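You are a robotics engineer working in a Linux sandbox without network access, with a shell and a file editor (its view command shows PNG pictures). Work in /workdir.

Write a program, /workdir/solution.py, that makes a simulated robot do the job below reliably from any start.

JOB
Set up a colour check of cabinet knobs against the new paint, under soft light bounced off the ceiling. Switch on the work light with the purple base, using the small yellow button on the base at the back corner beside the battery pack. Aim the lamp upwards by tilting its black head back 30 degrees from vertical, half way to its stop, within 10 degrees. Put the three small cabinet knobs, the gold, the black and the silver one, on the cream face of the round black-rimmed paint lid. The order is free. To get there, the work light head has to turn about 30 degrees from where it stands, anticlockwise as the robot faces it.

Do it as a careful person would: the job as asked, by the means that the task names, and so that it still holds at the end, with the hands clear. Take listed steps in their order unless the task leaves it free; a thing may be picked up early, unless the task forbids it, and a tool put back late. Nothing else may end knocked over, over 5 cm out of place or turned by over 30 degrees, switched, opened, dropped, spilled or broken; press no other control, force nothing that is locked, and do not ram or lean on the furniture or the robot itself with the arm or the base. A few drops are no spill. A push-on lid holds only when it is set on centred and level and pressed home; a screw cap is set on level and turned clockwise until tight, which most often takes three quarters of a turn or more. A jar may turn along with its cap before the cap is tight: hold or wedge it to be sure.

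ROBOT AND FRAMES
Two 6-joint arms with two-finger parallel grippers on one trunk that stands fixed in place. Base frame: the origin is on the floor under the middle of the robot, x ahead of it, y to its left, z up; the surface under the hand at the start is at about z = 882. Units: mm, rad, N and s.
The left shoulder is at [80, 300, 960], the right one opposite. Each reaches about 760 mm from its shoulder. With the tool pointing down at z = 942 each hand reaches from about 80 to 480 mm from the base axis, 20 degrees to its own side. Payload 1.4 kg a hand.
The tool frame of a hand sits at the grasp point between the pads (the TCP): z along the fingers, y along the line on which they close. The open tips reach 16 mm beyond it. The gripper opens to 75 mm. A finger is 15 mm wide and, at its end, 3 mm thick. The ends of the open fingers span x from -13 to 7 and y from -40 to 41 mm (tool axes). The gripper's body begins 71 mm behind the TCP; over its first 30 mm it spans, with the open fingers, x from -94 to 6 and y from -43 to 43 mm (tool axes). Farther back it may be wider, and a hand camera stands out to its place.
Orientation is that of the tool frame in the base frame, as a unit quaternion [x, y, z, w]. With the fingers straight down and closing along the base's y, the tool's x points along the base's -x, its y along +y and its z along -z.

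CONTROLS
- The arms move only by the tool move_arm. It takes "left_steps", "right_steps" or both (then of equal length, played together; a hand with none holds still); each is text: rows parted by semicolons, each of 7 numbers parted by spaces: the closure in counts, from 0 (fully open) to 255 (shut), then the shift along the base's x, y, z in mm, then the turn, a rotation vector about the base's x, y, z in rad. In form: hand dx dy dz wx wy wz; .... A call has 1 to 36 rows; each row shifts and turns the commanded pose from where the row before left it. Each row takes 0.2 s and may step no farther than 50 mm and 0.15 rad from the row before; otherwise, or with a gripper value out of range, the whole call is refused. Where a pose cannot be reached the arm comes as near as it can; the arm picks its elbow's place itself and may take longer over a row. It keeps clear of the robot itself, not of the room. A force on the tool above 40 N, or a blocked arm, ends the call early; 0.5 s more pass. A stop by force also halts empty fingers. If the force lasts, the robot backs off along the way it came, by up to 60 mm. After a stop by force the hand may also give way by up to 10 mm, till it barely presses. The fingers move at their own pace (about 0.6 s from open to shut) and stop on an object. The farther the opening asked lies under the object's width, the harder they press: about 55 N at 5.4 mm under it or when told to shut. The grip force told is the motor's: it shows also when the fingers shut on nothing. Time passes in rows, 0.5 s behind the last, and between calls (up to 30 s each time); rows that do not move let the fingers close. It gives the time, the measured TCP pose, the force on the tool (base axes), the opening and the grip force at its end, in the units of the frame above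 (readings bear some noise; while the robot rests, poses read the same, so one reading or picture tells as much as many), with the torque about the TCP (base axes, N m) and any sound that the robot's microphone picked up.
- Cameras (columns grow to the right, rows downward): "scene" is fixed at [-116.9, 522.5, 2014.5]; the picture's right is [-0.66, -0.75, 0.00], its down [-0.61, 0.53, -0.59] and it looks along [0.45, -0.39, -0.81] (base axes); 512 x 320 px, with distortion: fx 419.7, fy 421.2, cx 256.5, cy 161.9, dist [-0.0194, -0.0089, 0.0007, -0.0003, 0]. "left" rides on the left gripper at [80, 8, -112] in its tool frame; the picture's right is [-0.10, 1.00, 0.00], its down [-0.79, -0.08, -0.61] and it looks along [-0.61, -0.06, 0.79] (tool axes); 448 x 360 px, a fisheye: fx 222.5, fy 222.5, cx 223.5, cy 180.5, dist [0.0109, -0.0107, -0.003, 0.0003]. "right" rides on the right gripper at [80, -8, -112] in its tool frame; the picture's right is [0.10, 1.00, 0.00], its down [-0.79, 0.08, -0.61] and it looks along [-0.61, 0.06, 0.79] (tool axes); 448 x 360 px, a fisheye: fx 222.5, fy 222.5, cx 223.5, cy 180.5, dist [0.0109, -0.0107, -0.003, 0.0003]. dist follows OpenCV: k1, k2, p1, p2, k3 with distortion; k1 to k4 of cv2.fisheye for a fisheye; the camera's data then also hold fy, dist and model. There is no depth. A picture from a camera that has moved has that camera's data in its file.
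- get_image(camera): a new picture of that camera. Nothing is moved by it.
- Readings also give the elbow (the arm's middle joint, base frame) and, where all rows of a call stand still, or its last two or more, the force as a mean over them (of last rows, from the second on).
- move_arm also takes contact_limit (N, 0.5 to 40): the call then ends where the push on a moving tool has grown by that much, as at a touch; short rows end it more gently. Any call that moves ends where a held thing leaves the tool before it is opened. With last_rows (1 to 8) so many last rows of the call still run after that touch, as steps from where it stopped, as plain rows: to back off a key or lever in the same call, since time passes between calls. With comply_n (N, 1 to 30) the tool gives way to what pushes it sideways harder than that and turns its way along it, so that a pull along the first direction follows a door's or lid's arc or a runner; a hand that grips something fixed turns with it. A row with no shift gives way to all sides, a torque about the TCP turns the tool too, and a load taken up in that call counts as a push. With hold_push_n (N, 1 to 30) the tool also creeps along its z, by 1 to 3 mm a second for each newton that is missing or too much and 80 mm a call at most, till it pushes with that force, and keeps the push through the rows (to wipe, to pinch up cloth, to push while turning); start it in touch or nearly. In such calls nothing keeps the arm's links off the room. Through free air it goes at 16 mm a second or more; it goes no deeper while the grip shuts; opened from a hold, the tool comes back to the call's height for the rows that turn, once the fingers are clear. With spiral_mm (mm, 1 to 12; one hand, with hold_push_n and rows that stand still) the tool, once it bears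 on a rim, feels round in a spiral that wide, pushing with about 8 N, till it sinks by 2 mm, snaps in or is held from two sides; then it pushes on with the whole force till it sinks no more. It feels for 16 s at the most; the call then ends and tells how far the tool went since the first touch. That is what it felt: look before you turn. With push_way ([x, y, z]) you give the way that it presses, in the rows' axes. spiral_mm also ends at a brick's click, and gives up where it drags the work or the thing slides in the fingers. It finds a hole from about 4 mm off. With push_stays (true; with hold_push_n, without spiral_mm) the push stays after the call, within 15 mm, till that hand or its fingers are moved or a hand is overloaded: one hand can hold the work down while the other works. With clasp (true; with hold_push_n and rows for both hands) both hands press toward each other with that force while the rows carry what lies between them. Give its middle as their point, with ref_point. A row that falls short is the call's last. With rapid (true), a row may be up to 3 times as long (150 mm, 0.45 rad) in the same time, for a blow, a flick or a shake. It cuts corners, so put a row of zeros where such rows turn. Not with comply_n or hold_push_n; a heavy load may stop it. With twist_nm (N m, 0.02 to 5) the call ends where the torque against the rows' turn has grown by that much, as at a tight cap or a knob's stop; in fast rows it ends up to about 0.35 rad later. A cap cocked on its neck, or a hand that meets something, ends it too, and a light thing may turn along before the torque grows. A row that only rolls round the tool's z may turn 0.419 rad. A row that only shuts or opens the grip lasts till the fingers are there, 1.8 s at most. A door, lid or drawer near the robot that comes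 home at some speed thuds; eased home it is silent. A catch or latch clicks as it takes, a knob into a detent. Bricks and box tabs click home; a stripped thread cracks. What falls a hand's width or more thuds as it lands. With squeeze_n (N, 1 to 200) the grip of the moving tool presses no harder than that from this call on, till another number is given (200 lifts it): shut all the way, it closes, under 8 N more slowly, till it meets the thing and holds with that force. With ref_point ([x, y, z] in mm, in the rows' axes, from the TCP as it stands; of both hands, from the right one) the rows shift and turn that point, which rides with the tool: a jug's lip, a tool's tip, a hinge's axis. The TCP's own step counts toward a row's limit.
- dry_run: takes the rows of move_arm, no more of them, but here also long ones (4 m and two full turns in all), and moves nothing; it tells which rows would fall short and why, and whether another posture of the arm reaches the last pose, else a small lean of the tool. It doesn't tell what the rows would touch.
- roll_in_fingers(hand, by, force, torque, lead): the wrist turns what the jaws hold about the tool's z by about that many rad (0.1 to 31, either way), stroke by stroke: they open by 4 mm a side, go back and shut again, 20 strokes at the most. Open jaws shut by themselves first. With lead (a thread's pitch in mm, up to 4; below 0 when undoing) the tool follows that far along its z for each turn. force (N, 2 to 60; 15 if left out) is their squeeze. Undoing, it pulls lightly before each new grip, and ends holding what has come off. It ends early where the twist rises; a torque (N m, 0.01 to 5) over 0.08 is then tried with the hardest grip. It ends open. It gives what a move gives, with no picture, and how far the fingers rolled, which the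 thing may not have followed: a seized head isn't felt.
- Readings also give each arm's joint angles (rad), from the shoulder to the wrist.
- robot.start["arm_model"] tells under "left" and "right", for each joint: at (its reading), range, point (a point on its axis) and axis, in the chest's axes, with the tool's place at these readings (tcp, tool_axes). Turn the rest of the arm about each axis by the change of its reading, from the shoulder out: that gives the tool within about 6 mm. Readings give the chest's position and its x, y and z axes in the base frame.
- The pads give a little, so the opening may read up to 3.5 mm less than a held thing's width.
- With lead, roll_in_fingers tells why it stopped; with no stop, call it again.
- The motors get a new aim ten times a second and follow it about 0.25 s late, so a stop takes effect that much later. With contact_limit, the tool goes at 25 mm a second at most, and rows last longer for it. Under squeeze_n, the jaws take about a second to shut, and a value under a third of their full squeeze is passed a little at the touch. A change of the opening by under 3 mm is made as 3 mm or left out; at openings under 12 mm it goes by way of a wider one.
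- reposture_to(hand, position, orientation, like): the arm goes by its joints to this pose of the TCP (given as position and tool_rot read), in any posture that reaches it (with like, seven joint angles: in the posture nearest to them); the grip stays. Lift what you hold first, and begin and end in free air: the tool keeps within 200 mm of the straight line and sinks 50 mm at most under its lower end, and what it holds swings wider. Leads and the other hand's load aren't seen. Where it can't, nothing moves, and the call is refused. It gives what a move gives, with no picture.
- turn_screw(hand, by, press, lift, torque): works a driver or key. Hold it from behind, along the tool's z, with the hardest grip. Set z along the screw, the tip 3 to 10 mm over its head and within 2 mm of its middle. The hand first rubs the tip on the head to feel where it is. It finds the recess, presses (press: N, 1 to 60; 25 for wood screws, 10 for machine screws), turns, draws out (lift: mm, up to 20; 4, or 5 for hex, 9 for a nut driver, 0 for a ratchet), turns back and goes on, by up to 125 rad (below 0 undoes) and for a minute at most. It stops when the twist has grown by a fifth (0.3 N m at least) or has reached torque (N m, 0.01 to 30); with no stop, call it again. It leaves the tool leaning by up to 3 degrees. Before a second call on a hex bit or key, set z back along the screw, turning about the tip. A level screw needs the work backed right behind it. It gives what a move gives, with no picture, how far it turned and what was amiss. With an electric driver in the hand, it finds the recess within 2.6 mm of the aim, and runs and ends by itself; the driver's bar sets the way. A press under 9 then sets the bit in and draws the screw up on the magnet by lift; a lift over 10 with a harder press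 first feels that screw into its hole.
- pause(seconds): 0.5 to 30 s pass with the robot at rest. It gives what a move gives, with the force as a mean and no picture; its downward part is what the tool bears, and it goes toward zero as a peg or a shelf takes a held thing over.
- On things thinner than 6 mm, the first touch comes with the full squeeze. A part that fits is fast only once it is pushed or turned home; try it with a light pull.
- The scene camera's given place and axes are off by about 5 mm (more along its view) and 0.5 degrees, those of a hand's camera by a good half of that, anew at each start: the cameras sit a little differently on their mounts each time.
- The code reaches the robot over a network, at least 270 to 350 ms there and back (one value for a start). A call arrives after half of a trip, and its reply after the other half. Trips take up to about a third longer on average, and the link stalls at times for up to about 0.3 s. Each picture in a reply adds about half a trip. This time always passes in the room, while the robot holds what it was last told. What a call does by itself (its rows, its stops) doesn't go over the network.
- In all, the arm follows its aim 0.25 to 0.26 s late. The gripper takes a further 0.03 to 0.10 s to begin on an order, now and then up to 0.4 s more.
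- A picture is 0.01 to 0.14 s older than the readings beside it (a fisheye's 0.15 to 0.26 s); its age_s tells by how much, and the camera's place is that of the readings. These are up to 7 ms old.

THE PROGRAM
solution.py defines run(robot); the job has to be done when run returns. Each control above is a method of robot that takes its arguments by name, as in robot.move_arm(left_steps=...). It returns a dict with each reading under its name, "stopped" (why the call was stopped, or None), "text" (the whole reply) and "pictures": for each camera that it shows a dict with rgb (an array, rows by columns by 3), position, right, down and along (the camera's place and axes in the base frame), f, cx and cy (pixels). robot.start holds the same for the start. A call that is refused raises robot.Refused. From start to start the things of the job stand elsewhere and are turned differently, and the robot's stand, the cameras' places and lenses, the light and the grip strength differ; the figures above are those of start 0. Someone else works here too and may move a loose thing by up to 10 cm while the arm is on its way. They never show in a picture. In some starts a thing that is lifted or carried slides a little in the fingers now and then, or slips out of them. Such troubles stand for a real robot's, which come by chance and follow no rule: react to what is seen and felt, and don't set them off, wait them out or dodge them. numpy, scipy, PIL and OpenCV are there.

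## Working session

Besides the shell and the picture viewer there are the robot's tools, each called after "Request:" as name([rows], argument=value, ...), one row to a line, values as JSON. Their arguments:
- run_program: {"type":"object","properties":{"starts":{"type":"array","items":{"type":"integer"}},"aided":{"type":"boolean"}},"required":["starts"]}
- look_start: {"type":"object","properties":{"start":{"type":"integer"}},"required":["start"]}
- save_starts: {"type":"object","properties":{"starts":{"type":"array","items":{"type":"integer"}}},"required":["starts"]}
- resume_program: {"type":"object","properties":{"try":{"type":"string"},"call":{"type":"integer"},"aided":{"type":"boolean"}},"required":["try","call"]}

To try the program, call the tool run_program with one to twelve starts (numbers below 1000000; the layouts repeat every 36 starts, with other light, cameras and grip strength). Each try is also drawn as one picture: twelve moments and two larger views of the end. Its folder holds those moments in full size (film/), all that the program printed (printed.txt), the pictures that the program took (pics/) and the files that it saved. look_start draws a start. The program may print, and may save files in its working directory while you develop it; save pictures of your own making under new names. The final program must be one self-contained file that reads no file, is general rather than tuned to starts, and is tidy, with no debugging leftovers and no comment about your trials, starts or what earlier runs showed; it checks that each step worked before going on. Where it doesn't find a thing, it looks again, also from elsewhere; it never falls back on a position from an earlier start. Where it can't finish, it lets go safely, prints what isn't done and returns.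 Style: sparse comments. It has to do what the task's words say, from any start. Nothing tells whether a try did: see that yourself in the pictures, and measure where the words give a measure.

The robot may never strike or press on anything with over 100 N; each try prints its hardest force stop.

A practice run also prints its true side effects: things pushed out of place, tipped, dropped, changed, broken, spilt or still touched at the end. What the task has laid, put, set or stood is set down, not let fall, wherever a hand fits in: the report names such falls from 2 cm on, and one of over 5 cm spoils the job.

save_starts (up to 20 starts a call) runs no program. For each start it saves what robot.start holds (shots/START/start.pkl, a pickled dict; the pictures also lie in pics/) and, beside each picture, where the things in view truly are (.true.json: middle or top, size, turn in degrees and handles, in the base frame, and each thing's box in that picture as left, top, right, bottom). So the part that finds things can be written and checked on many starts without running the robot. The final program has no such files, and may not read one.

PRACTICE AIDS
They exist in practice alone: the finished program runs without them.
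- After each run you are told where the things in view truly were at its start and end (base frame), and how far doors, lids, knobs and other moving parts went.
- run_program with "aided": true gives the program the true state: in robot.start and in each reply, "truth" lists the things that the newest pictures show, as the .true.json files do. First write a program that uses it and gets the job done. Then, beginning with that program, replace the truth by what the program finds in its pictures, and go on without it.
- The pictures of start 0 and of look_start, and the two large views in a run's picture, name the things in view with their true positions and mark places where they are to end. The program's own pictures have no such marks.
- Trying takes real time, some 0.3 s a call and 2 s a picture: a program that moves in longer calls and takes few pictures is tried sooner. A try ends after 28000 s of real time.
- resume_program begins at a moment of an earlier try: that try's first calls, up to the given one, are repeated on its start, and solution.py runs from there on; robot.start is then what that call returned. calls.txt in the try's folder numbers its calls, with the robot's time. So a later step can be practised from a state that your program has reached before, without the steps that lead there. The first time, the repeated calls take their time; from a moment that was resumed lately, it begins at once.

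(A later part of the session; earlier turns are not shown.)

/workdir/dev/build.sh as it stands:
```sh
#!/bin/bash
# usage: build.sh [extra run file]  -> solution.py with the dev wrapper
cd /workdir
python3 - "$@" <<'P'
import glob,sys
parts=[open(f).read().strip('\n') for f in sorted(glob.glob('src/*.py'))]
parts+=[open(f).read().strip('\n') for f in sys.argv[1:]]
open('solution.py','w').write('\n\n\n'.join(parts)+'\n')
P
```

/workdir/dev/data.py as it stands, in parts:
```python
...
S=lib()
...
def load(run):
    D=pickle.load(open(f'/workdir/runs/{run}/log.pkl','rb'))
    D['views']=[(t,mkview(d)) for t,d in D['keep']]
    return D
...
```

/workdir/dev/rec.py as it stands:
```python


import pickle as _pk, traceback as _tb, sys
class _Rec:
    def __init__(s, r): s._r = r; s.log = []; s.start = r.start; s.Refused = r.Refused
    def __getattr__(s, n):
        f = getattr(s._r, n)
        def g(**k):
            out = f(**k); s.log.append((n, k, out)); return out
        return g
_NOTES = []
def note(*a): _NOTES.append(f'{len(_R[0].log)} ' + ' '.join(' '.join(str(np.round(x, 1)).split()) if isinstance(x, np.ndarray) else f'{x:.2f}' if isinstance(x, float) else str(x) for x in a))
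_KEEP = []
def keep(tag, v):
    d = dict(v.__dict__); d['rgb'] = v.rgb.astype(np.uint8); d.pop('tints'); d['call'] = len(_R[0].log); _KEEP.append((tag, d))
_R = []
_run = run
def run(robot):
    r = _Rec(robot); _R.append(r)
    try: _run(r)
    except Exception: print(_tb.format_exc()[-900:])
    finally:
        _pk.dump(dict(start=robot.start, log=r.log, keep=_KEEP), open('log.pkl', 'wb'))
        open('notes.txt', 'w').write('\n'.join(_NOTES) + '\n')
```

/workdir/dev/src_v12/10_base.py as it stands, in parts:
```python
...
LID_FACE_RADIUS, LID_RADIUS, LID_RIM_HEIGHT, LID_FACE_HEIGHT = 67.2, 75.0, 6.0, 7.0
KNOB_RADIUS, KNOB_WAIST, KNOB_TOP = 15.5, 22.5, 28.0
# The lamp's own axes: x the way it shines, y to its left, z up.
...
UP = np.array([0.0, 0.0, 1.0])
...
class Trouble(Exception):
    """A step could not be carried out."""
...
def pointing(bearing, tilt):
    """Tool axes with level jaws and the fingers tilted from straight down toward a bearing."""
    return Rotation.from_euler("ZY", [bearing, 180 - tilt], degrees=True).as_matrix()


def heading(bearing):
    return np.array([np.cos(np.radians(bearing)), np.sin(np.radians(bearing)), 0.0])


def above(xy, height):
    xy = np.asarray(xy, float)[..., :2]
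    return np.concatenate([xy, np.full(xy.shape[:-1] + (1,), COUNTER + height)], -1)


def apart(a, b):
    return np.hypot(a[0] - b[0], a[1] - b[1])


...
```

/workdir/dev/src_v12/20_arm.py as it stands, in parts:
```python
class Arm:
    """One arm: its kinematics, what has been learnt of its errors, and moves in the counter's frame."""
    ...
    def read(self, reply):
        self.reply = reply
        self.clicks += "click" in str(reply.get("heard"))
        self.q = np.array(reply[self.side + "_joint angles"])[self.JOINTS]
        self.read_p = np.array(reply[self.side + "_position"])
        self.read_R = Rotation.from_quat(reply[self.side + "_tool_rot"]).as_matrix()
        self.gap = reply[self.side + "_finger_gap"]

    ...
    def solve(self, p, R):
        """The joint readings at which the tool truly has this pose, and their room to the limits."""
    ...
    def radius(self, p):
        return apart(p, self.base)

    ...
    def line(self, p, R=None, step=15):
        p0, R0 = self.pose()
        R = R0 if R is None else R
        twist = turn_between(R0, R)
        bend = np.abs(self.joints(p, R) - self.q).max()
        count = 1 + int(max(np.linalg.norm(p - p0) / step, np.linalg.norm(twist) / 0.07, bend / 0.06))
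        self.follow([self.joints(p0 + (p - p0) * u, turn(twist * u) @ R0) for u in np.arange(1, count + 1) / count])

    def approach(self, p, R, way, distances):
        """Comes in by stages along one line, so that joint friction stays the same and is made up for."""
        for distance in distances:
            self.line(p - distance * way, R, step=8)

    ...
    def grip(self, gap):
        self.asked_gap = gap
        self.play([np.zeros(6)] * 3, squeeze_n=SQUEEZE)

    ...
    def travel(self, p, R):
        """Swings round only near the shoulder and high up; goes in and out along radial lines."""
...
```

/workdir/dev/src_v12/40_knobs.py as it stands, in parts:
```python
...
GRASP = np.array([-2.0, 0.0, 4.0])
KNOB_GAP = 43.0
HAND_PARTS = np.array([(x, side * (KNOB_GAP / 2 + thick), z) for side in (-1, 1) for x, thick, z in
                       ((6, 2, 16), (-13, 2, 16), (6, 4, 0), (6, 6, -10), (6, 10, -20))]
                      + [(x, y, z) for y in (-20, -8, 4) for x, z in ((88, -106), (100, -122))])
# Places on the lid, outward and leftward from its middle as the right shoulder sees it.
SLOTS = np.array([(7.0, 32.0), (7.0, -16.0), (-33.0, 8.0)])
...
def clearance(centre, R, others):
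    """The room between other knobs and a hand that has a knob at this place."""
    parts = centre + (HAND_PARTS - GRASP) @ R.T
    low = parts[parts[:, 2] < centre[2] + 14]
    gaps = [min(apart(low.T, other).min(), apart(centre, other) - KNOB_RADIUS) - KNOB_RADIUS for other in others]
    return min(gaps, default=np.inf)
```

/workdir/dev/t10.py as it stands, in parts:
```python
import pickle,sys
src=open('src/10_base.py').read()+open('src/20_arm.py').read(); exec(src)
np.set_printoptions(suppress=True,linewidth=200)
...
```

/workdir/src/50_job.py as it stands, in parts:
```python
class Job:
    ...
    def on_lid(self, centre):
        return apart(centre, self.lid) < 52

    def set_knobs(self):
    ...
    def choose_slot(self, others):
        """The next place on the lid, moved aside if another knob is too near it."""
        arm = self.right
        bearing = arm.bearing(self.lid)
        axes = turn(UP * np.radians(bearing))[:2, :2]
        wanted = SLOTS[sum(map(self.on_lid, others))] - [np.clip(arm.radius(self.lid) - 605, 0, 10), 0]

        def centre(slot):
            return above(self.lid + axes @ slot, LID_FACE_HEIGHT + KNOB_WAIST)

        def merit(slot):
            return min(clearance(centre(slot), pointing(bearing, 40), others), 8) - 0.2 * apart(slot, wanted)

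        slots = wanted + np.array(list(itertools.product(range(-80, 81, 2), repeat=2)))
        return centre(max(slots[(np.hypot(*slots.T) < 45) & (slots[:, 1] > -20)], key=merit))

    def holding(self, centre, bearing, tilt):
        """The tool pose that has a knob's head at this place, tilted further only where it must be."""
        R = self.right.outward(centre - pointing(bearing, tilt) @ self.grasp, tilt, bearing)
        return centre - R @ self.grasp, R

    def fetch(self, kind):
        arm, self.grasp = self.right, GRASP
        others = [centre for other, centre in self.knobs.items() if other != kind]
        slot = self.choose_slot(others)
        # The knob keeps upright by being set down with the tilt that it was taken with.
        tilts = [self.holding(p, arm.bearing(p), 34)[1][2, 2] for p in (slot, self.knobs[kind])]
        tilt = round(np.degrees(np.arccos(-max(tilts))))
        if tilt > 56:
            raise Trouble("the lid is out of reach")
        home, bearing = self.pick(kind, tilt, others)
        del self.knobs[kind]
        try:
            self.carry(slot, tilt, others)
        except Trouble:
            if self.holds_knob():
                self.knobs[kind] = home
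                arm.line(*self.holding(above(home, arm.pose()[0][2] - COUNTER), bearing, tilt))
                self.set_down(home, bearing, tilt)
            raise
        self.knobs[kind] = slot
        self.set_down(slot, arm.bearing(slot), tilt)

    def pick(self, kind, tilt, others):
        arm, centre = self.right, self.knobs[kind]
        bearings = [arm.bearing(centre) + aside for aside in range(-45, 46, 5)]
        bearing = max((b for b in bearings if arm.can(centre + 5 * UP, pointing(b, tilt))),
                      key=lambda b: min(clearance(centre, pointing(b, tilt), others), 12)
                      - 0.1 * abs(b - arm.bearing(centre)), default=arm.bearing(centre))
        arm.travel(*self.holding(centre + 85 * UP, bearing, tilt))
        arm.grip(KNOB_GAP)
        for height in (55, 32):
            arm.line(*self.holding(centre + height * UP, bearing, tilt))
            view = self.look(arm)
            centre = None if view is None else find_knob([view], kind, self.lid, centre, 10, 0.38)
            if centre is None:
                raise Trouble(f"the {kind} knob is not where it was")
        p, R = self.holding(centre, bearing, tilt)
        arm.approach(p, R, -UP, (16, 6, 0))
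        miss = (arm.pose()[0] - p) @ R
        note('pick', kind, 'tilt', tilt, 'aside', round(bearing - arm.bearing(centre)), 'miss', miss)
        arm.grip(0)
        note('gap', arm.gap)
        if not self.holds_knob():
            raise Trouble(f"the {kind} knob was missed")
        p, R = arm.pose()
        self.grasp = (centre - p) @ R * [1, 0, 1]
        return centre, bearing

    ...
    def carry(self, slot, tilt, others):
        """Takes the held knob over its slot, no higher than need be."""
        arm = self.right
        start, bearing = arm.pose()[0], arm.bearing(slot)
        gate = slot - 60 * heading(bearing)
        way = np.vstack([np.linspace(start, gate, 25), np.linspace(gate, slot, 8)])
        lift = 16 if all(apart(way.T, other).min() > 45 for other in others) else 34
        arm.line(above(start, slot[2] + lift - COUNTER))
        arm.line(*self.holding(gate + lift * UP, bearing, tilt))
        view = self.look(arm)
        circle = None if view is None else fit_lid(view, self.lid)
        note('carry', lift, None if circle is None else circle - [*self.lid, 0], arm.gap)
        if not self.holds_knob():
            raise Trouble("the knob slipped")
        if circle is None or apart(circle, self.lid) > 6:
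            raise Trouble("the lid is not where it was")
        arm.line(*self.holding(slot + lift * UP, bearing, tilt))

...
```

View /workdir/runs/013_start58/film.png

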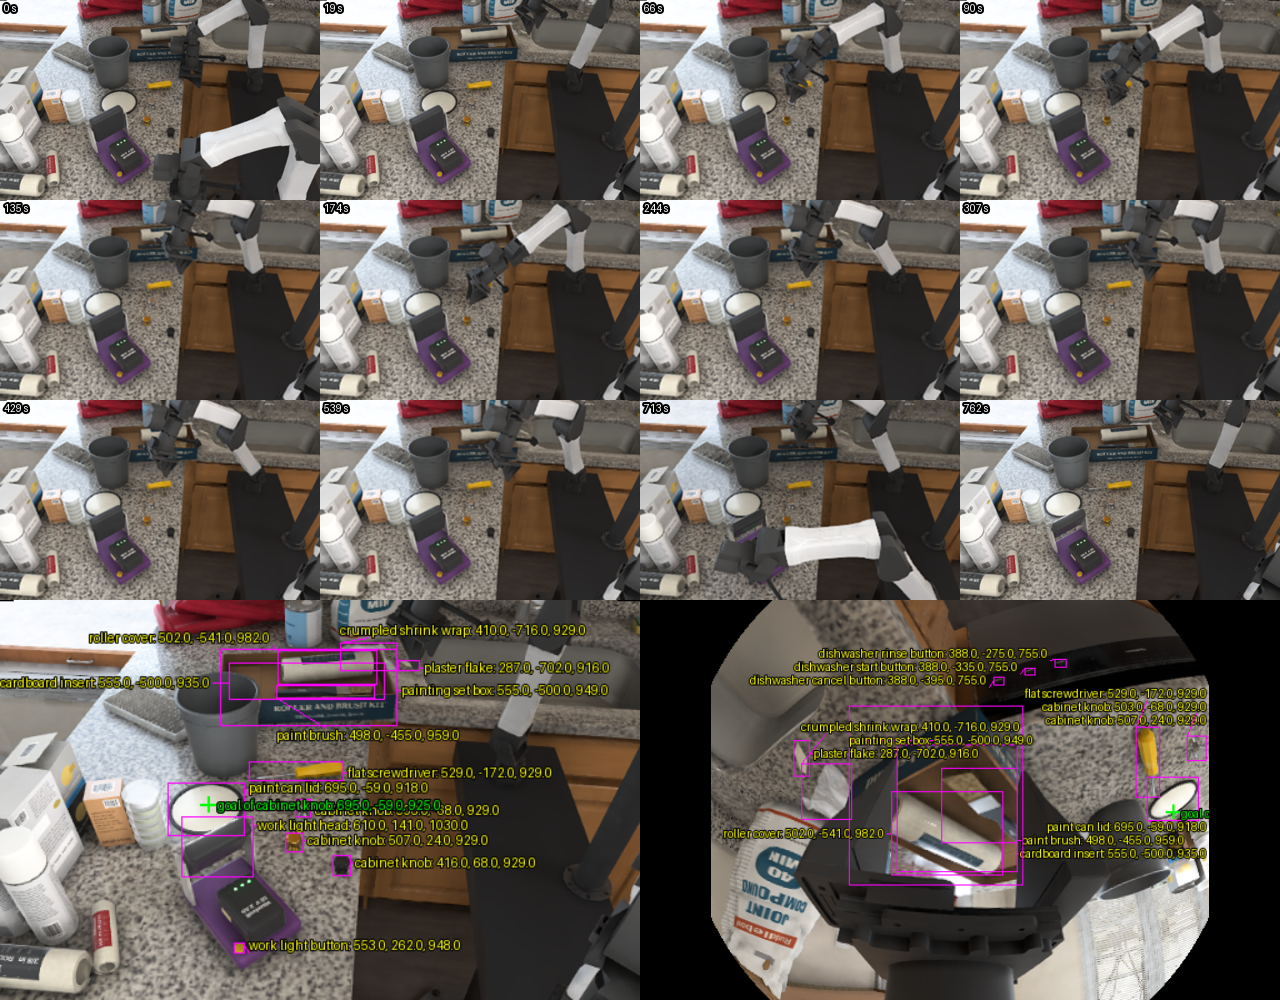

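```bash
cd /workdir/dev; cat > t40.py <<'E'
from data import *
np.set_printoptions(precision=2,suppress=True,linewidth=220)
D=load('013_start58')
class R: start=D['start']
arm=S.Arm(R,'right')
print(arm.base, arm.low, arm.high)
for elbow in (0.54,0.45,0.35,0.28):
    out=[]
    for r in range(610,730,10):
        c=S.above(arm.base+r*S.heading(20),29.5)
        for t in range(20,80):
            Rm=S.pointing(20,t); q,m=arm.solve(c-Rm@S.GRASP,Rm)
            if m>0.03 and q[2]>elbow: break
        out.append(f'{r}:{t}')
    print(elbow,*out)
for t in range(34,64,4):
    Rm=S.pointing(0,t); P=(S.HAND_PARTS-S.GRASP)@Rm.T+[0,0,22.5]
    print(t,P[-2:],P[:2,2])
E
python3 t40.py; python3 - <<'E'
import sys; sys.path.insert(0,'/workdir/dev')
from data import *
D=load('013_start58')
for i,(n,k,o) in enumerate(D['log'],1):
    if 18<i<38 and 'right_position' in o: print(i,n,o['t'],o['right_position'],o['right_finger_gap'])
print([(t,v.call) for t,v in D['views']][:30])
E
cat show.py crop.py
```

```text
[  60.  -299.9  919. ] [-2.58 -1.54  0.24 -1.54  0.03 -2.06] [3.02 2.06 3.05 1.54 3.11 2.06]
0.54 610:39 620:42 630:44 640:46 650:48 660:50 670:53 680:55 690:58 700:60 710:63 720:66
0.45 610:39 620:41 630:43 640:45 650:47 660:50 670:52 680:54 690:57 700:60 710:62 720:65
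0.35 610:38 620:40 630:43 640:45 650:47 660:49 670:52 680:54 690:56 700:59 710:62 720:64
0.28 610:38 620:40 630:42 640:45 650:47 660:49 670:51 680:54 690:56 700:59 710:61 720:64
34 [[-136.12    4.     63.37]
 [-155.02    4.     69.92]] [ 8.08 18.7 ]
38 [[-138.64    4.     53.77]
 [-157.95    4.     58.99]] [ 8.12 19.82]
42 [[-140.49    4.     44.02]
 [-160.11    4.     47.88]] [ 8.23 20.94]
46 [[-141.65    4.     34.17]
 [-161.49    4.     36.65]] [ 8.41 22.08]
50 [[-142.12    4.     24.26]
 [-162.09    4.     25.35]] [ 8.66 23.21]
54 [[-141.89    4.     14.34]
 [-161.89    4.     14.04]] [ 8.97 24.35]
58 [[-140.98    4.      4.47]
 [-160.91    4.      2.77]] [ 9.36 25.47]
62 [[-139.38    4.     -5.32]
 [-159.14    4.     -8.41]] [ 9.8  26.58]
20 move_arm 53.5 [414.9, -110.9, 1096.7] 74.9
21 move_arm 57.3 [506.0, -65.1, 1025.2] 74.9
22 move_arm 60.2 [506.3, -64.5, 1022.9] 41.9
23 move_arm 62.2 [505.1, -64.8, 999.7] 41.9
24 pause 63.6 [505.1, -64.9, 999.7] 41.9
26 move_arm 66.3 [501.5, -65.3, 978.4] 41.9
27 pause 67.6 [501.4, -65.3, 978.4] 41.9
29 move_arm 70.2 [499.9, -64.5, 966.2] 41.9
30 move_arm 72.0 [500.3, -63.9, 959.0] 41.9
31 move_arm 73.9 [500.8, -63.5, 952.6] 41.9
32 move_arm 75.7 [499.7, -64.0, 950.0] 28.8
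33 move_arm 77.5 [498.4, -64.6, 961.9] 28.8
34 move_arm 80.3 [562.6, -61.1, 979.4] 28.8
35 pause 81.7 [562.7, -61.2, 979.5] 28.8
37 move_arm 85.1 [501.9, -68.9, 972.9] 28.8
[('scene', 19), ('survey', 19), ('survey', 19), ('survey', 19), ('survey', 19), ('pick', 25), ('pick', 28), ('carry', 36), ('view_lid', 54), ('view_lid', 58), ('wide_views', 62), ('pick', 68), ('pick', 71), ('carry lost', 79), ('view_lid', 98), ('wide_views', 102), ('pick', 108), ('pick', 111), ('view_lid', 118), ('wide_views', 122), ('pick', 128), ('pick', 131), ('view_lid', 138), ('wide_views', 142), ('pick', 148), ('pick', 151), ('view_lid', 158), ('wide_views', 162), ('pick', 168), ('pick', 171)]
from data import *
import cv2
run,cols,scale=sys.argv[1],int(sys.argv[2]),float(sys.argv[3]); tags=sys.argv[4:]
D=load(run); ims=[]
for i,(t,v) in enumerate(D['views']):
    if any(t.startswith(x) or x==str(i) for x in tags):
        im=v.rgb.astype(np.uint8)[...,::-1]
        im=im[:290][::-1,::-1] if v.fisheye else cv2.resize(im,(448,290))
        im=cv2.resize(im,None,fx=scale,fy=scale,interpolation=cv2.INTER_CUBIC)
        cv2.putText(im,f'{i} {t}',(5,20),0,0.6,(0,255,255),2); ims.append(im)
while len(ims)%cols: ims.append(ims[0]*0)
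cv2.imwrite('/workdir/view/a.png',np.vstack([np.hstack(ims[i:i+cols]) for i in range(0,len(ims),cols)]))
from data import *
import cv2
def crop(v,P,half=55,z=4,extra=None):
    c=v.project(P).astype(int); im=v.rgb.astype(np.uint8)[...,::-1] if extra is None else np.repeat((extra*255).clip(0,255).astype(np.uint8)[...,None],3,2)
    im=np.pad(im,((400,400),(400,400),(0,0)))[c[1]+400-half*2//3:c[1]+400+half*2//3,c[0]+400-half:c[0]+400+half]
    return cv2.resize(im[::-1,::-1].copy(),None,fx=z,fy=z,interpolation=cv2.INTER_CUBIC)
def save(rows): cv2.imwrite('/workdir/view/a.png',np.vstack([np.hstack(r) for r in rows]))
```

```bash
cd /workdir/dev; python3 show.py 013_start58 4 0.9 5 6 7 8 9 11 12 13
```

```text
(no output)
```

View /workdir/view/a.png

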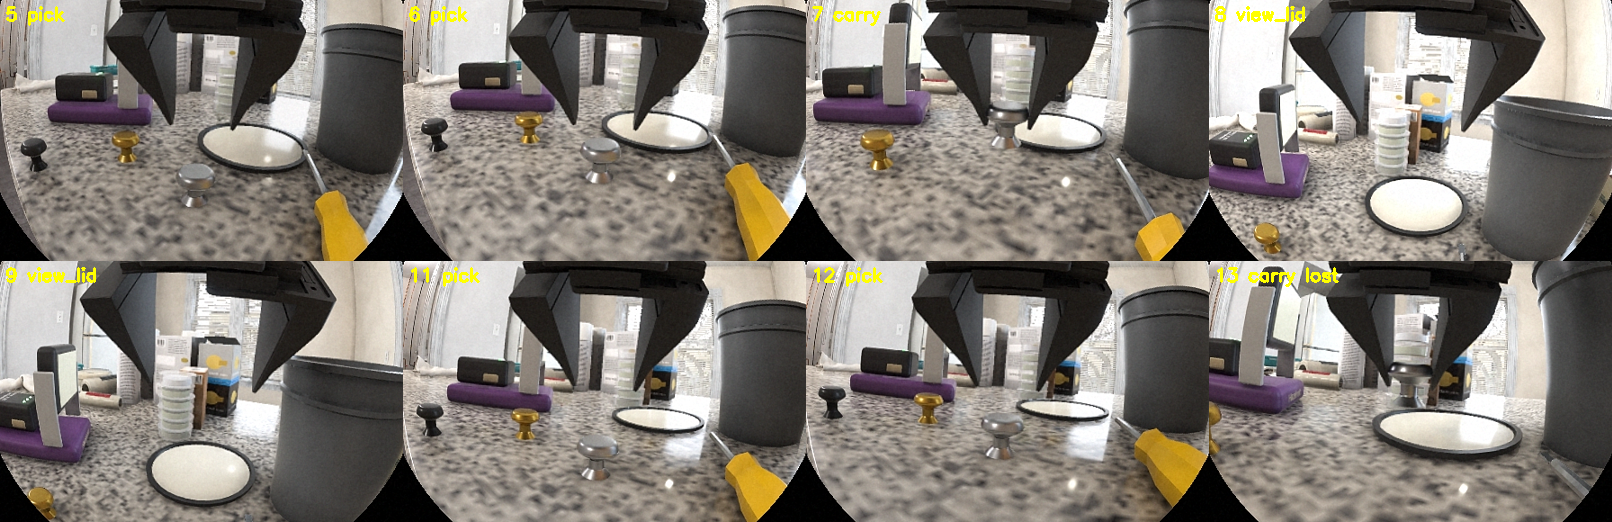

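```bash
cd /workdir; python3 - <<'E'
p='src/50_job.py'; s=open(p).read()
def rep(a,b):
    global s
    assert s.count(a)==1,(s.count(a),a)
    s=s.replace(a,b)
rep('''        return apart(centre, self.lid) < 52
''','''        return apart(centre, self.lid) < LID_FACE_RADIUS - KNOB_FOOT
''')
rep('''        wanted = SLOTS[sum(map(self.on_lid, others))] - [np.clip(arm.radius(self.lid) - 605, 0, 10), 0]

        def centre(slot):
            return above(self.lid + axes @ slot, LID_FACE_HEIGHT + KNOB_WAIST)

        def merit(slot):
            return min(clearance(centre(slot), pointing(bearing, 40), others), 8) - 0.2 * apart(slot, wanted)

        slots = wanted + np.array(list(itertools.product(range(-80, 81, 2), repeat=2)))
        return centre(max(slots[(np.hypot(*slots.T) < 45) & (slots[:, 1] > -20)], key=merit))
''','''        # The farther off the lid is, the more the knobs keep to its near side.
        nearer = np.interp(arm.radius(self.lid), (605, 615, 655, 675), (0, 10, 10, 20))
        wanted = SLOTS[sum(map(self.on_lid, others))] - [nearer, 0]

        def centre(slot):
            return above(self.lid + axes @ slot, LID_FACE_HEIGHT + KNOB_WAIST)

        R = self.holding(centre(wanted), bearing, 40)[1]

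        def merit(slot):
            return min(clearance(centre(slot), R, others), 8) - 0.2 * apart(slot, wanted)

        slots = wanted + np.array(list(itertools.product(range(-80, 81, 2), repeat=2)))
        return centre(max(slots[(np.hypot(*slots.T) < 41 + nearer / 2) & (slots[:, 1] > -20)], key=merit))
''')
rep('''        if tilt > 56:
            raise Trouble("the lid is out of reach")
        home, bearing = self.pick(kind, tilt, others)
''','''        if tilt > FLATTEST + 3:
            raise Trouble(f"the {kind} knob or the lid is out of reach")
        tilt = min(tilt, FLATTEST)
        home, bearing = self.pick(kind, tilt, others)
''')
rep('''        arm.travel(*self.holding(centre + 85 * UP, bearing, tilt))
        arm.grip(KNOB_GAP)
        for height in (55, 32):
            arm.line(*self.holding(centre + height * UP, bearing, tilt))
''','''        arm.travel(*self.holding(centre + 85 * UP, bearing, min(tilt, LOOKING)))
        arm.grip(KNOB_GAP)
        for height in (55, 32):
            arm.line(*self.holding(centre + height * UP, bearing, min(tilt, LOOKING)))
''')
rep('''        arm.approach(p, R, -UP, (16, 6, 0))
''','''        arm.approach(p, R, -UP, (26, 15, 6, 0) if tilt > LOOKING else (16, 6, 0))
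''')
rep('''        arm.line(*self.holding(gate + lift * UP, bearing, tilt))
''','''        arm.line(*self.holding(gate + lift * UP, bearing, min(tilt, LOOKING)))
''')
open(p,'w').write(s)
p='src/10_base.py'; s=open(p).read()
rep('KNOB_RADIUS, KNOB_WAIST, KNOB_TOP = 15.5, 22.5, 28.0','KNOB_RADIUS, KNOB_FOOT, KNOB_WAIST = 15.5, 10.0, 22.5')
open(p,'w').write(s)
p='src/40_knobs.py'; s=open(p).read()
rep('''KNOB_GAP = 43.0
''','''KNOB_GAP = 43.0
# The hand's greatest tilts in degrees: for a good view of the counter, and for its camera to clear it.
LOOKING, FLATTEST = 40, 56
''')
open(p,'w').write(s)
E
grep -n KNOB_TOP src/*.py; dev/build.sh dev/rec.py
```

```text
(no output)
```

Request:
run_program(starts=[58], aided=true)

```text
start 58: the program ran to its end; ended at 402 s after 188 calls; force stops 0; side effects: none; picture: runs/014_start58/film.png
truly, at the start (base frame, mm): work light button middle [553.0, 262.0, 948.0], slid to -0.0 (shut 0.0, open 3.0); work light head middle [609.0, 141.0, 1030.0], turned to 0.0 degrees (shut 0.0, open 60.0); cabinet knob middle [507.0, 24.0, 929.0], turned 169.0 degrees; paint can lid middle [635.0, -72.0, 918.0], turned -90.0 degrees; cabinet knob middle [416.0, 68.0, 929.0], turned 72.0 degrees; cabinet knob middle [501.0, -70.0, 929.0], turned 21.0 degrees; dishwasher rinse button middle [388.0, -275.0, 755.0], slid to -0.0 (shut 0.0, open 3.0); dishwasher start button middle [388.0, -335.0, 755.0], slid to -0.0 (shut 0.0, open 3.0); dishwasher cancel button middle [388.0, -395.0, 755.0], slid to -0.0 (shut 0.0, open 3.0); flat screwdriver middle [529.0, -172.0, 929.0], turned 18.0 degrees; paint brush middle [498.0, -455.0, 959.0], turned -170.0 degrees; battery pack middle [545.0, 205.0, 968.0],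 turned 45.0 degrees; work light middle [570.0, 180.0, 980.0], turned 45.0 degrees; painting set box middle [555.0, -500.0, 949.0], turned -169.0 degrees; cardboard insert middle [555.0, -500.0, 935.0], turned -169.0 degrees; roller cover middle [502.0, -541.0, 982.0], turned -162.0 degrees
truly, at the end (base frame, mm): work light button middle [553.0, 262.0, 948.0], slid to -0.0 (shut 0.0, open 3.0); work light head middle [610.0, 141.0, 1030.0], turned to 27.4 degrees (shut 0.0, open 60.0); cabinet knob middle [639.0, -89.0, 936.0], turned 154.0 degrees; paint can lid middle [635.0, -72.0, 918.0], turned -90.0 degrees; cabinet knob middle [593.0, -81.0, 936.0], turned 48.0 degrees; cabinet knob middle [619.0, -44.0, 936.0], turned 18.0 degrees; paint brush middle [498.0, -455.0, 959.0], turned -170.0 degrees; roller cover middle [502.0, -541.0, 982.0], turned -162.0 degrees; cardboard insert middle [555.0, -500.0, 935.0], turned -169.0 degrees; painting set box middle [555.0, -500.0, 949.0], turned -169.0 degrees; plaster flake middle [287.0, -702.0, 916.0], turned -40.0 degrees; dishwasher cancel button middle [388.0, -395.0, 755.0], slid to -0.0 (shut 0.0, open 3.0); flat screwdriver middle [529.0, -172.0, 929.0], turned 18.0 degrees; dishwasher start button middle [388.0, -335.0, 755.0], slid to -0.0 (shut 0.0, open 3.0); crumpled shrink wrap middle [410.0, -716.0, 929.0], its own corners [[324.0, -655.0, 921.0], [352.0, -790.0, 923.0], [479.0, -769.0, 917.0], [462.0, -651.0, 915.0]], 47% lying open; dishwasher rinse button middle [388.0, -275.0, 755.0], slid to -0.0 (shut 0.0, open 3.0)
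truly, parts that move: work light button slides from 0 (shut) to 3 (open) mm: -0 at the start, -0 to 0.6 on the way, -0 at the end; work light head turns from 0 (shut) to 60 (open) degrees: 0 at the start, 0 to 27.4 on the way, 27.4 at the end; dishwasher rinse button slides from 0 (shut) to 3 (open) mm: -0 at the start, -0 to -0 on the way, -0 at the end; dishwasher start button slides from 0 (shut) to 3 (open) mm: -0 at the start, -0 to -0 on the way, -0 at the end; dishwasher cancel button slides from 0 (shut) to 3 (open) mm: -0 at the start, -0 to -0 on the way, -0 at the end; peninsula top drawer slides from 0 (shut) to 400 (open) mm: 0 at the start, 0 to 0 on the way, 0 at the end
```

Request:
resume_program(try="013_start58", call=48)

```text
start 58: the program ran to its end; ended at 107 s after 0 calls; force stops 0; side effects: none; picture: runs/015_start58/film.png
truly, at the start (base frame, mm): work light button middle [553.0, 262.0, 948.0], slid to -0.0 (shut 0.0, open 3.0); work light head middle [609.0, 141.0, 1030.0], turned to 0.0 degrees (shut 0.0, open 60.0); cabinet knob middle [507.0, 24.0, 929.0], turned 169.0 degrees; paint can lid middle [635.0, -72.0, 918.0], turned -90.0 degrees; cabinet knob middle [416.0, 68.0, 929.0], turned 72.0 degrees; cabinet knob middle [501.0, -70.0, 929.0], turned 21.0 degrees; dishwasher rinse button middle [388.0, -275.0, 755.0], slid to -0.0 (shut 0.0, open 3.0); dishwasher start button middle [388.0, -335.0, 755.0], slid to -0.0 (shut 0.0, open 3.0); dishwasher cancel button middle [388.0, -395.0, 755.0], slid to -0.0 (shut 0.0, open 3.0); flat screwdriver middle [529.0, -172.0, 929.0], turned 18.0 degrees; paint brush middle [498.0, -455.0, 959.0], turned -170.0 degrees; battery pack middle [545.0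, 205.0, 968.0], turned 45.0 degrees; work light middle [570.0, 180.0, 980.0], turned 45.0 degrees; painting set box middle [555.0, -500.0, 949.0], turned -169.0 degrees; cardboard insert middle [555.0, -500.0, 935.0], turned -169.0 degrees; roller cover middle [502.0, -541.0, 982.0], turned -162.0 degrees
truly, at the end (base frame, mm): work light button middle [553.0, 262.0, 948.0], slid to -0.0 (shut 0.0, open 3.0); work light head middle [609.0, 141.0, 1030.0], turned to 0.0 degrees (shut 0.0, open 60.0); cabinet knob middle [507.0, 24.0, 929.0], turned 169.0 degrees; paint can lid middle [695.0, -59.0, 918.0], turned -88.0 degrees; cabinet knob middle [416.0, 68.0, 929.0], turned 72.0 degrees; cabinet knob middle [500.0, -71.0, 929.0], turned 21.0 degrees; flat screwdriver middle [529.0, -172.0, 929.0], turned 18.0 degrees; paint pail middle [695.0, -225.0, 998.0], turned -90.0 degrees; work light middle [570.0, 180.0, 980.0], turned 45.0 degrees; battery pack middle [545.0, 205.0, 968.0], turned 45.0 degrees; touch-up pot middle [771.0, 31.0, 1022.0], turned 110.0 degrees; touch-up pot middle [770.0, 31.0, 1002.0], turned 70.0 degrees; touch-up pot middle [771.0, 31.0, 983.0], turned 30.0 degrees; touch-up pot middle [771.0, 32.0, 964.0], turned -9.0 degrees; dishwasher rinse button middle [388.0, -275.0, 755.0], slid to -0.0 (shut 0.0, open 3.0); touch-up pot middle [771.0, 31.0, 944.0], turned -50.0 degrees
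truly, parts that move: work light button slides from 0 (shut) to 3 (open) mm: -0 at the start, -0 to -0 on the way, -0 at the end; work light head turns from 0 (shut) to 60 (open) degrees: 0 at the start, 0 to 0 on the way, 0 at the end; dishwasher rinse button slides from 0 (shut) to 3 (open) mm: -0 at the start, -0 to -0 on the way, -0 at the end; dishwasher start button slides from 0 (shut) to 3 (open) mm: -0 at the start, -0 to -0 on the way, -0 at the end; dishwasher cancel button slides from 0 (shut) to 3 (open) mm: -0 at the start, -0 to -0 on the way, -0 at the end
Traceback (most recent call last):
  File "solution.py", line 1121, in run
    try: _run(r)
         ~~~~^^^
  File "solution.py", line 1089, in run
    job = Job(robot)
  File "solution.py", line 685, in __init__
    self.left, self.right = Arm(robot, "left"), Arm(robot, "right")
                            ~~~^^^^^^^^^^^^^^^
  File "solution.py", line 254, in __init__
    camera = View(start["pictures"][side])
                  ~~~~~~~~~~~~~~~~~^^^^^^
KeyError: 'left'
```

```bash
cd /workdir; cat > dev/resume.sh <<'E'
#!/bin/bash
# resume.sh run : dev build that carries on from a moment of that run
cd /workdir
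python3 - "$1" > /tmp/res.py <<'P'
import pickle,sys,base64,zlib,numpy as np
s=pickle.load(open(f'runs/{sys.argv[1]}/log.pkl','rb'))['start']
s={k:v for k,v in s.items() if k!='truth'}
s['pictures']={k:{**v,'rgb':np.zeros_like(v['rgb'])} for k,v in s['pictures'].items()}
print(f"_START = {base64.b64encode(zlib.compress(pickle.dumps(s)))!r}")
print('''
_init = Job.__init__
def _resumed(self, robot):
    import pickle, base64, zlib
    now = robot.start
    robot.start = pickle.loads(zlib.decompress(base64.b64decode(_START)))
    _init(self, robot)
    for arm in (self.left, self.right): arm.read(robot.pause(seconds=0.5))
    if 'truth' in now: robot.start['truth'] = now['truth']
Job.__init__ = _resumed
''')
P
dev/build.sh /tmp/res.py "${@:2}" dev/rec.py
E
chmod +x dev/resume.sh; dev/resume.sh 013_start58
```

```text
(no output)
```

Request:
resume_program(try="013_start58", call=48)

```text
start 58: the program ran to its end; ended at 110 s after 2 calls; force stops 0; side effects: none; picture: runs/016_start58/film.png
truly, at the start (base frame, mm): work light button middle [553.0, 262.0, 948.0], slid to -0.0 (shut 0.0, open 3.0); work light head middle [609.0, 141.0, 1030.0], turned to 0.0 degrees (shut 0.0, open 60.0); cabinet knob middle [507.0, 24.0, 929.0], turned 169.0 degrees; paint can lid middle [635.0, -72.0, 918.0], turned -90.0 degrees; cabinet knob middle [416.0, 68.0, 929.0], turned 72.0 degrees; cabinet knob middle [501.0, -70.0, 929.0], turned 21.0 degrees; dishwasher rinse button middle [388.0, -275.0, 755.0], slid to -0.0 (shut 0.0, open 3.0); dishwasher start button middle [388.0, -335.0, 755.0], slid to -0.0 (shut 0.0, open 3.0); dishwasher cancel button middle [388.0, -395.0, 755.0], slid to -0.0 (shut 0.0, open 3.0); flat screwdriver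 middle [529.0, -172.0, 929.0], turned 18.0 degrees; paint brush middle [498.0, -455.0, 959.0], turned -170.0 degrees; battery pack middle [545.0, 205.0, 968.0], turned 45.0 degrees; work light middle [570.0, 180.0, 980.0], turned 45.0 degrees; painting set box middle [555.0, -500.0, 949.0], turned -169.0 degrees; cardboard insert middle [555.0, -500.0, 935.0], turned -169.0 degrees; roller cover middle [502.0, -541.0, 982.0], turned -162.0 degrees
truly, at the end (base frame, mm): work light button middle [553.0, 262.0, 948.0], slid to -0.0 (shut 0.0, open 3.0); work light head middle [609.0, 141.0, 1030.0], turned to 0.0 degrees (shut 0.0, open 60.0); cabinet knob middle [507.0, 24.0, 929.0], turned 169.0 degrees; paint can lid middle [695.0, -59.0, 918.0], turned -88.0 degrees; cabinet knob middle [416.0, 68.0, 929.0], turned 72.0 degrees; cabinet knob middle [500.0, -71.0, 929.0], turned 21.0 degrees; flat screwdriver middle [529.0, -172.0, 929.0], turned 18.0 degrees; paint pail middle [695.0, -225.0, 998.0], turned -90.0 degrees; work light middle [570.0, 180.0, 980.0], turned 45.0 degrees; battery pack middle [545.0, 205.0, 968.0], turned 45.0 degrees; touch-up pot middle [771.0, 31.0, 1022.0], turned 110.0 degrees; touch-up pot middle [770.0, 31.0, 1002.0], turned 70.0 degrees; touch-up pot middle [771.0, 31.0, 983.0], turned 30.0 degrees; touch-up pot middle [771.0, 32.0, 964.0], turned -9.0 degrees; dishwasher rinse button middle [388.0, -275.0, 755.0], slid to -0.0 (shut 0.0, open 3.0); touch-up pot middle [771.0, 31.0, 944.0], turned -50.0 degrees
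truly, parts that move: work light button slides from 0 (shut) to 3 (open) mm: -0 at the start, -0 to -0 on the way, -0 at the end; work light head turns from 0 (shut) to 60 (open) degrees: 0 at the start, 0 to 0 on the way, 0 at the end; dishwasher rinse button slides from 0 (shut) to 3 (open) mm: -0 at the start, -0 to -0 on the way, -0 at the end; dishwasher start button slides from 0 (shut) to 3 (open) mm: -0 at the start, -0 to -0 on the way, -0 at the end; dishwasher cancel button slides from 0 (shut) to 3 (open) mm: -0 at the start, -0 to -0 on the way, -0 at the end
Nothing is done: the left arm cannot reach [ 186.  497. 1202.]
```

```bash
cd /workdir; python3 - <<'E'
p='dev/resume.sh'; s=open(p).read()
s=s.replace("Job.__init__ = _resumed","""    for arm in (self.left, self.right):
        arm.line = lambda *a, arm=arm: arm.__dict__.pop('line')
Job.__init__ = _resumed""")
open(p,'w').write(s)
E
dev/resume.sh 013_start58
```

```text
(no output)
```

Request:
resume_program(try="013_start58", call=48)

```text
start 58: the program ran to its end; ended at 648 s after 246 calls; force stops 0; side effects: none; picture: runs/017_start58/film.png
truly, at the start (base frame, mm): work light button middle [553.0, 262.0, 948.0], slid to -0.0 (shut 0.0, open 3.0); work light head middle [609.0, 141.0, 1030.0], turned to 0.0 degrees (shut 0.0, open 60.0); cabinet knob middle [507.0, 24.0, 929.0], turned 169.0 degrees; paint can lid middle [635.0, -72.0, 918.0], turned -90.0 degrees; cabinet knob middle [416.0, 68.0, 929.0], turned 72.0 degrees; cabinet knob middle [501.0, -70.0, 929.0], turned 21.0 degrees; dishwasher rinse button middle [388.0, -275.0, 755.0], slid to -0.0 (shut 0.0, open 3.0); dishwasher start button middle [388.0, -335.0, 755.0], slid to -0.0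 (shut 0.0, open 3.0); dishwasher cancel button middle [388.0, -395.0, 755.0], slid to -0.0 (shut 0.0, open 3.0); flat screwdriver middle [529.0, -172.0, 929.0], turned 18.0 degrees; paint brush middle [498.0, -455.0, 959.0], turned -170.0 degrees; battery pack middle [545.0, 205.0, 968.0], turned 45.0 degrees; work light middle [570.0, 180.0, 980.0], turned 45.0 degrees; painting set box middle [555.0, -500.0, 949.0], turned -169.0 degrees; cardboard insert middle [555.0, -500.0, 935.0], turned -169.0 degrees; roller cover middle [502.0, -541.0, 982.0], turned -162.0 degrees
truly, at the end (base frame, mm): work light button middle [553.0, 262.0, 948.0], slid to -0.0 (shut 0.0, open 3.0); work light head middle [611.0, 142.0, 1030.0], turned to 29.7 degrees (shut 0.0, open 60.0); cabinet knob middle [691.0, -78.0, 936.0], turned 153.0 degrees; paint can lid middle [695.0, -59.0, 918.0], turned -88.0 degrees; cabinet knob middle [653.0, -81.0, 936.0], turned 46.0 degrees; cabinet knob middle [672.0, -34.0, 936.0], turned 17.0 degrees; paint brush middle [498.0, -455.0, 959.0], turned -170.0 degrees; roller cover middle [502.0, -541.0, 982.0], turned -162.0 degrees; cardboard insert middle [555.0, -500.0, 935.0], turned -169.0 degrees; painting set box middle [555.0, -500.0, 949.0], turned -169.0 degrees; plaster flake middle [287.0, -702.0, 916.0], turned -40.0 degrees; flat screwdriver middle [529.0, -172.0, 929.0], turned 18.0 degrees; dishwasher start button middle [388.0, -335.0, 755.0], slid to -0.0 (shut 0.0, open 3.0); crumpled shrink wrap middle [410.0, -716.0, 929.0], its own corners [[324.0, -655.0, 921.0], [352.0, -790.0, 923.0], [479.0, -769.0, 917.0], [462.0, -651.0, 915.0]], 47% lying open; dishwasher rinse button middle [388.0, -275.0, 755.0], slid to -0.0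 (shut 0.0, open 3.0)
truly, parts that move: work light button slides from 0 (shut) to 3 (open) mm: -0 at the start, -0 to 1 on the way, -0 at the end; work light head turns from 0 (shut) to 60 (open) degrees: 0 at the start, 0 to 29.7 on the way, 29.7 at the end; dishwasher rinse button slides from 0 (shut) to 3 (open) mm: -0 at the start, -0 to -0 on the way, -0 at the end; dishwasher start button slides from 0 (shut) to 3 (open) mm: -0 at the start, -0 to -0 on the way, -0 at the end; dishwasher cancel button slides from 0 (shut) to 3 (open) mm: -0 at the start, -0 to -0 on the way, -0 at the end; peninsula top drawer slides from 0 (shut) to 400 (open) mm: 0 at the start, 0 to 0 on the way, 0 at the end
```

```bash
cd /workdir; grep -v "down \|rest\|press " runs/017_start58/notes.txt | cut -c1-120 | head -75; cd dev; python3 show.py 017_start58 5 0.75 view_lid carry
```

```text
18 calibrate 4 [-0.1 0.2 0.1 2.3 -0. 3.2] [13. 3.3 -2.9] [-3.3 2.1 -0.4]
18   find gold 4 [506.1 29.8 937.5] 0.88
18   find black 4 [414.1 76.8 937.5] 0.84
18   find silver 4 [501.1 -66.2 937.5] 0.74
24   find silver 1 [500.6 -65.7 937.5] 0.85
27   find silver 1 [501.1 -65.7 937.5] 0.71
31 pick silver tilt 53 aside 0 miss [0.8 0.3 1.1]
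32 gap 28.80
36 carry 16 [-0.2 -0.9 67. ] 28.80
43 let go [670.1 -32.4 941.8]
49   find silver 1 [677.6 -29.5 944.5] 0.29
54   find silver 1 [675.8 -31.9 944.5] 0.20
58   find gold 1 [506.6 29.8 937.5] 0.89
58   find black 1 [413.1 74.8 937.5] 0.85
64   find silver 3 [ 570.6 -287.2 937.5] 0.22
67   find silver 4 [ 628.6 -385.7 937.5] 0.32
70   find silver 4 [ 628.6 -385.7 937.5] 0.32
73   find silver 4 [ 628.6 -385.7 937.5] 0.32
76   find silver 4 [ 624.1 -385.7 937.5] 0.22
76   find silver 1 [675.4 -32.1 944.5] 0.20
76 stock [696.4 -56.1] gold [-190.   86.] black [-283.  131.] silver [-24.  25.] ['silver']
82   find gold 1 [506.1 29.8 937.5] 0.98
85   find gold 1 [506.1 29.8 937.5] 0.96
89 pick gold tilt 52 aside 0 miss [-0.4 0.9 -0.7]
90 gap 28.80
94 carry 16 [ 0.4 -0.7 67.1] 28.80
100 let go [685.6 -76.4 946.1]
106   find gold 1 [695.9 -74.9 944.5] 0.80
106   find silver 1 [676.7 -29.1 944.5] 0.21
111   find silver 1 [671.3 -32.3 944.5] 0.20
116   find black 1 [412.6 75.3 937.5] 0.85
122   find silver 3 [ 612.6 -385.7 937.5] 0.23
125   find silver 4 [ 627.6 -384.7 937.5] 0.33
128   find silver 4 [ 627.6 -384.7 937.5] 0.33
131   find silver 4 [ 627.6 -384.7 937.5] 0.33
134   find silver 4 [ 511.6 -405.2 937.5] 0.27
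134   find silver 1 [671.4 -32.5 944.5] 0.20
134 stock [696.4 -56. ] gold [ -1. -19.] black [-284.  131.] silver [-24.  25.] ['silver']
140   find black 1 [412.6 75.8 937.5] 0.86
143   find black 1 [414.1 75.8 937.5] 0.69
147 pick black tilt 44 aside 0 miss [-2.4 0.6 -1.3]
148 gap 29.10
152 carry 34 [ 0.9 -0.3 67.4] 29.10
158 let go [650.3 -78.6 945.3]
164   find gold 1 [694.9 -75.1 944.5] 0.85
164   find silver 1 [678.3 -29. 944.5] 0.28
164   find black 1 [657.1 -77.5 944.5] 0.95
169   find silver 1 [675.1 -31.9 944.5] 0.35
169 stock [696.7 -56.1] gold [ -2. -19.] black [-40. -21.] silver [-22.  24.] []
176 lamp [570.5 188. -47.2 6. ]
183 head 68 [570.5 190. -44.8 0. ]
187   hold miss [-0.4 0.2 3. ]
188   gripped [-1.8 0.4 -9.5] 29.80
191   sprang [ 0.6 1.1 -0.6]
199 head 70 [572.5 190.2 -44.1 32. ]
204 glow 0.38 0
216 calibrate 4 [-0.2 0.5 0.7 -0.3 -0.4 0.8] [-8. 14.6 10.6] [-2.4 -3. 4.1]
216 lamp [570. 190.2 -43.7 27. ] True
222 button 44 [-0.5 3. 0. ]
226 button 44 [-0.5 3. 0. ]
242 glow 1.07 1
```

View /workdir/view/a.png

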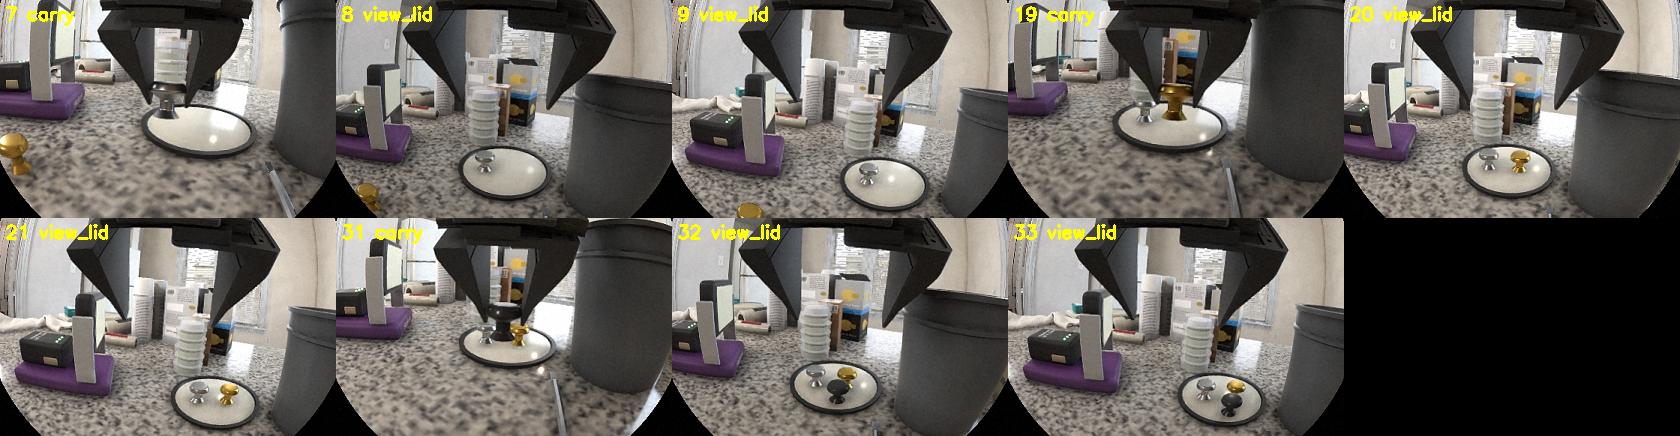

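```bash
cd /workdir; dev/build.sh dev/rec.py; cat > dev/sum.sh <<'E'
#!/bin/bash
# sum.sh run... : one line of key notes each
cd /workdir/runs
for r in "$@"; do echo -n "${r#*start}: "; grep "TROUBLE\|LOST\|glow\|find silver\|gap \|carry" $r/notes.txt | sed 's/\[[^]]*\]//; s/^[0-9]* *//; s/find silver/S/; s/carry/c/; s/gap/g/' | tr '\n' ';' | sed 's/  */ /g' | cut -c1-${W:-420}; echo; done
E
chmod +x dev/sum.sh
```

```text
(no output)
```

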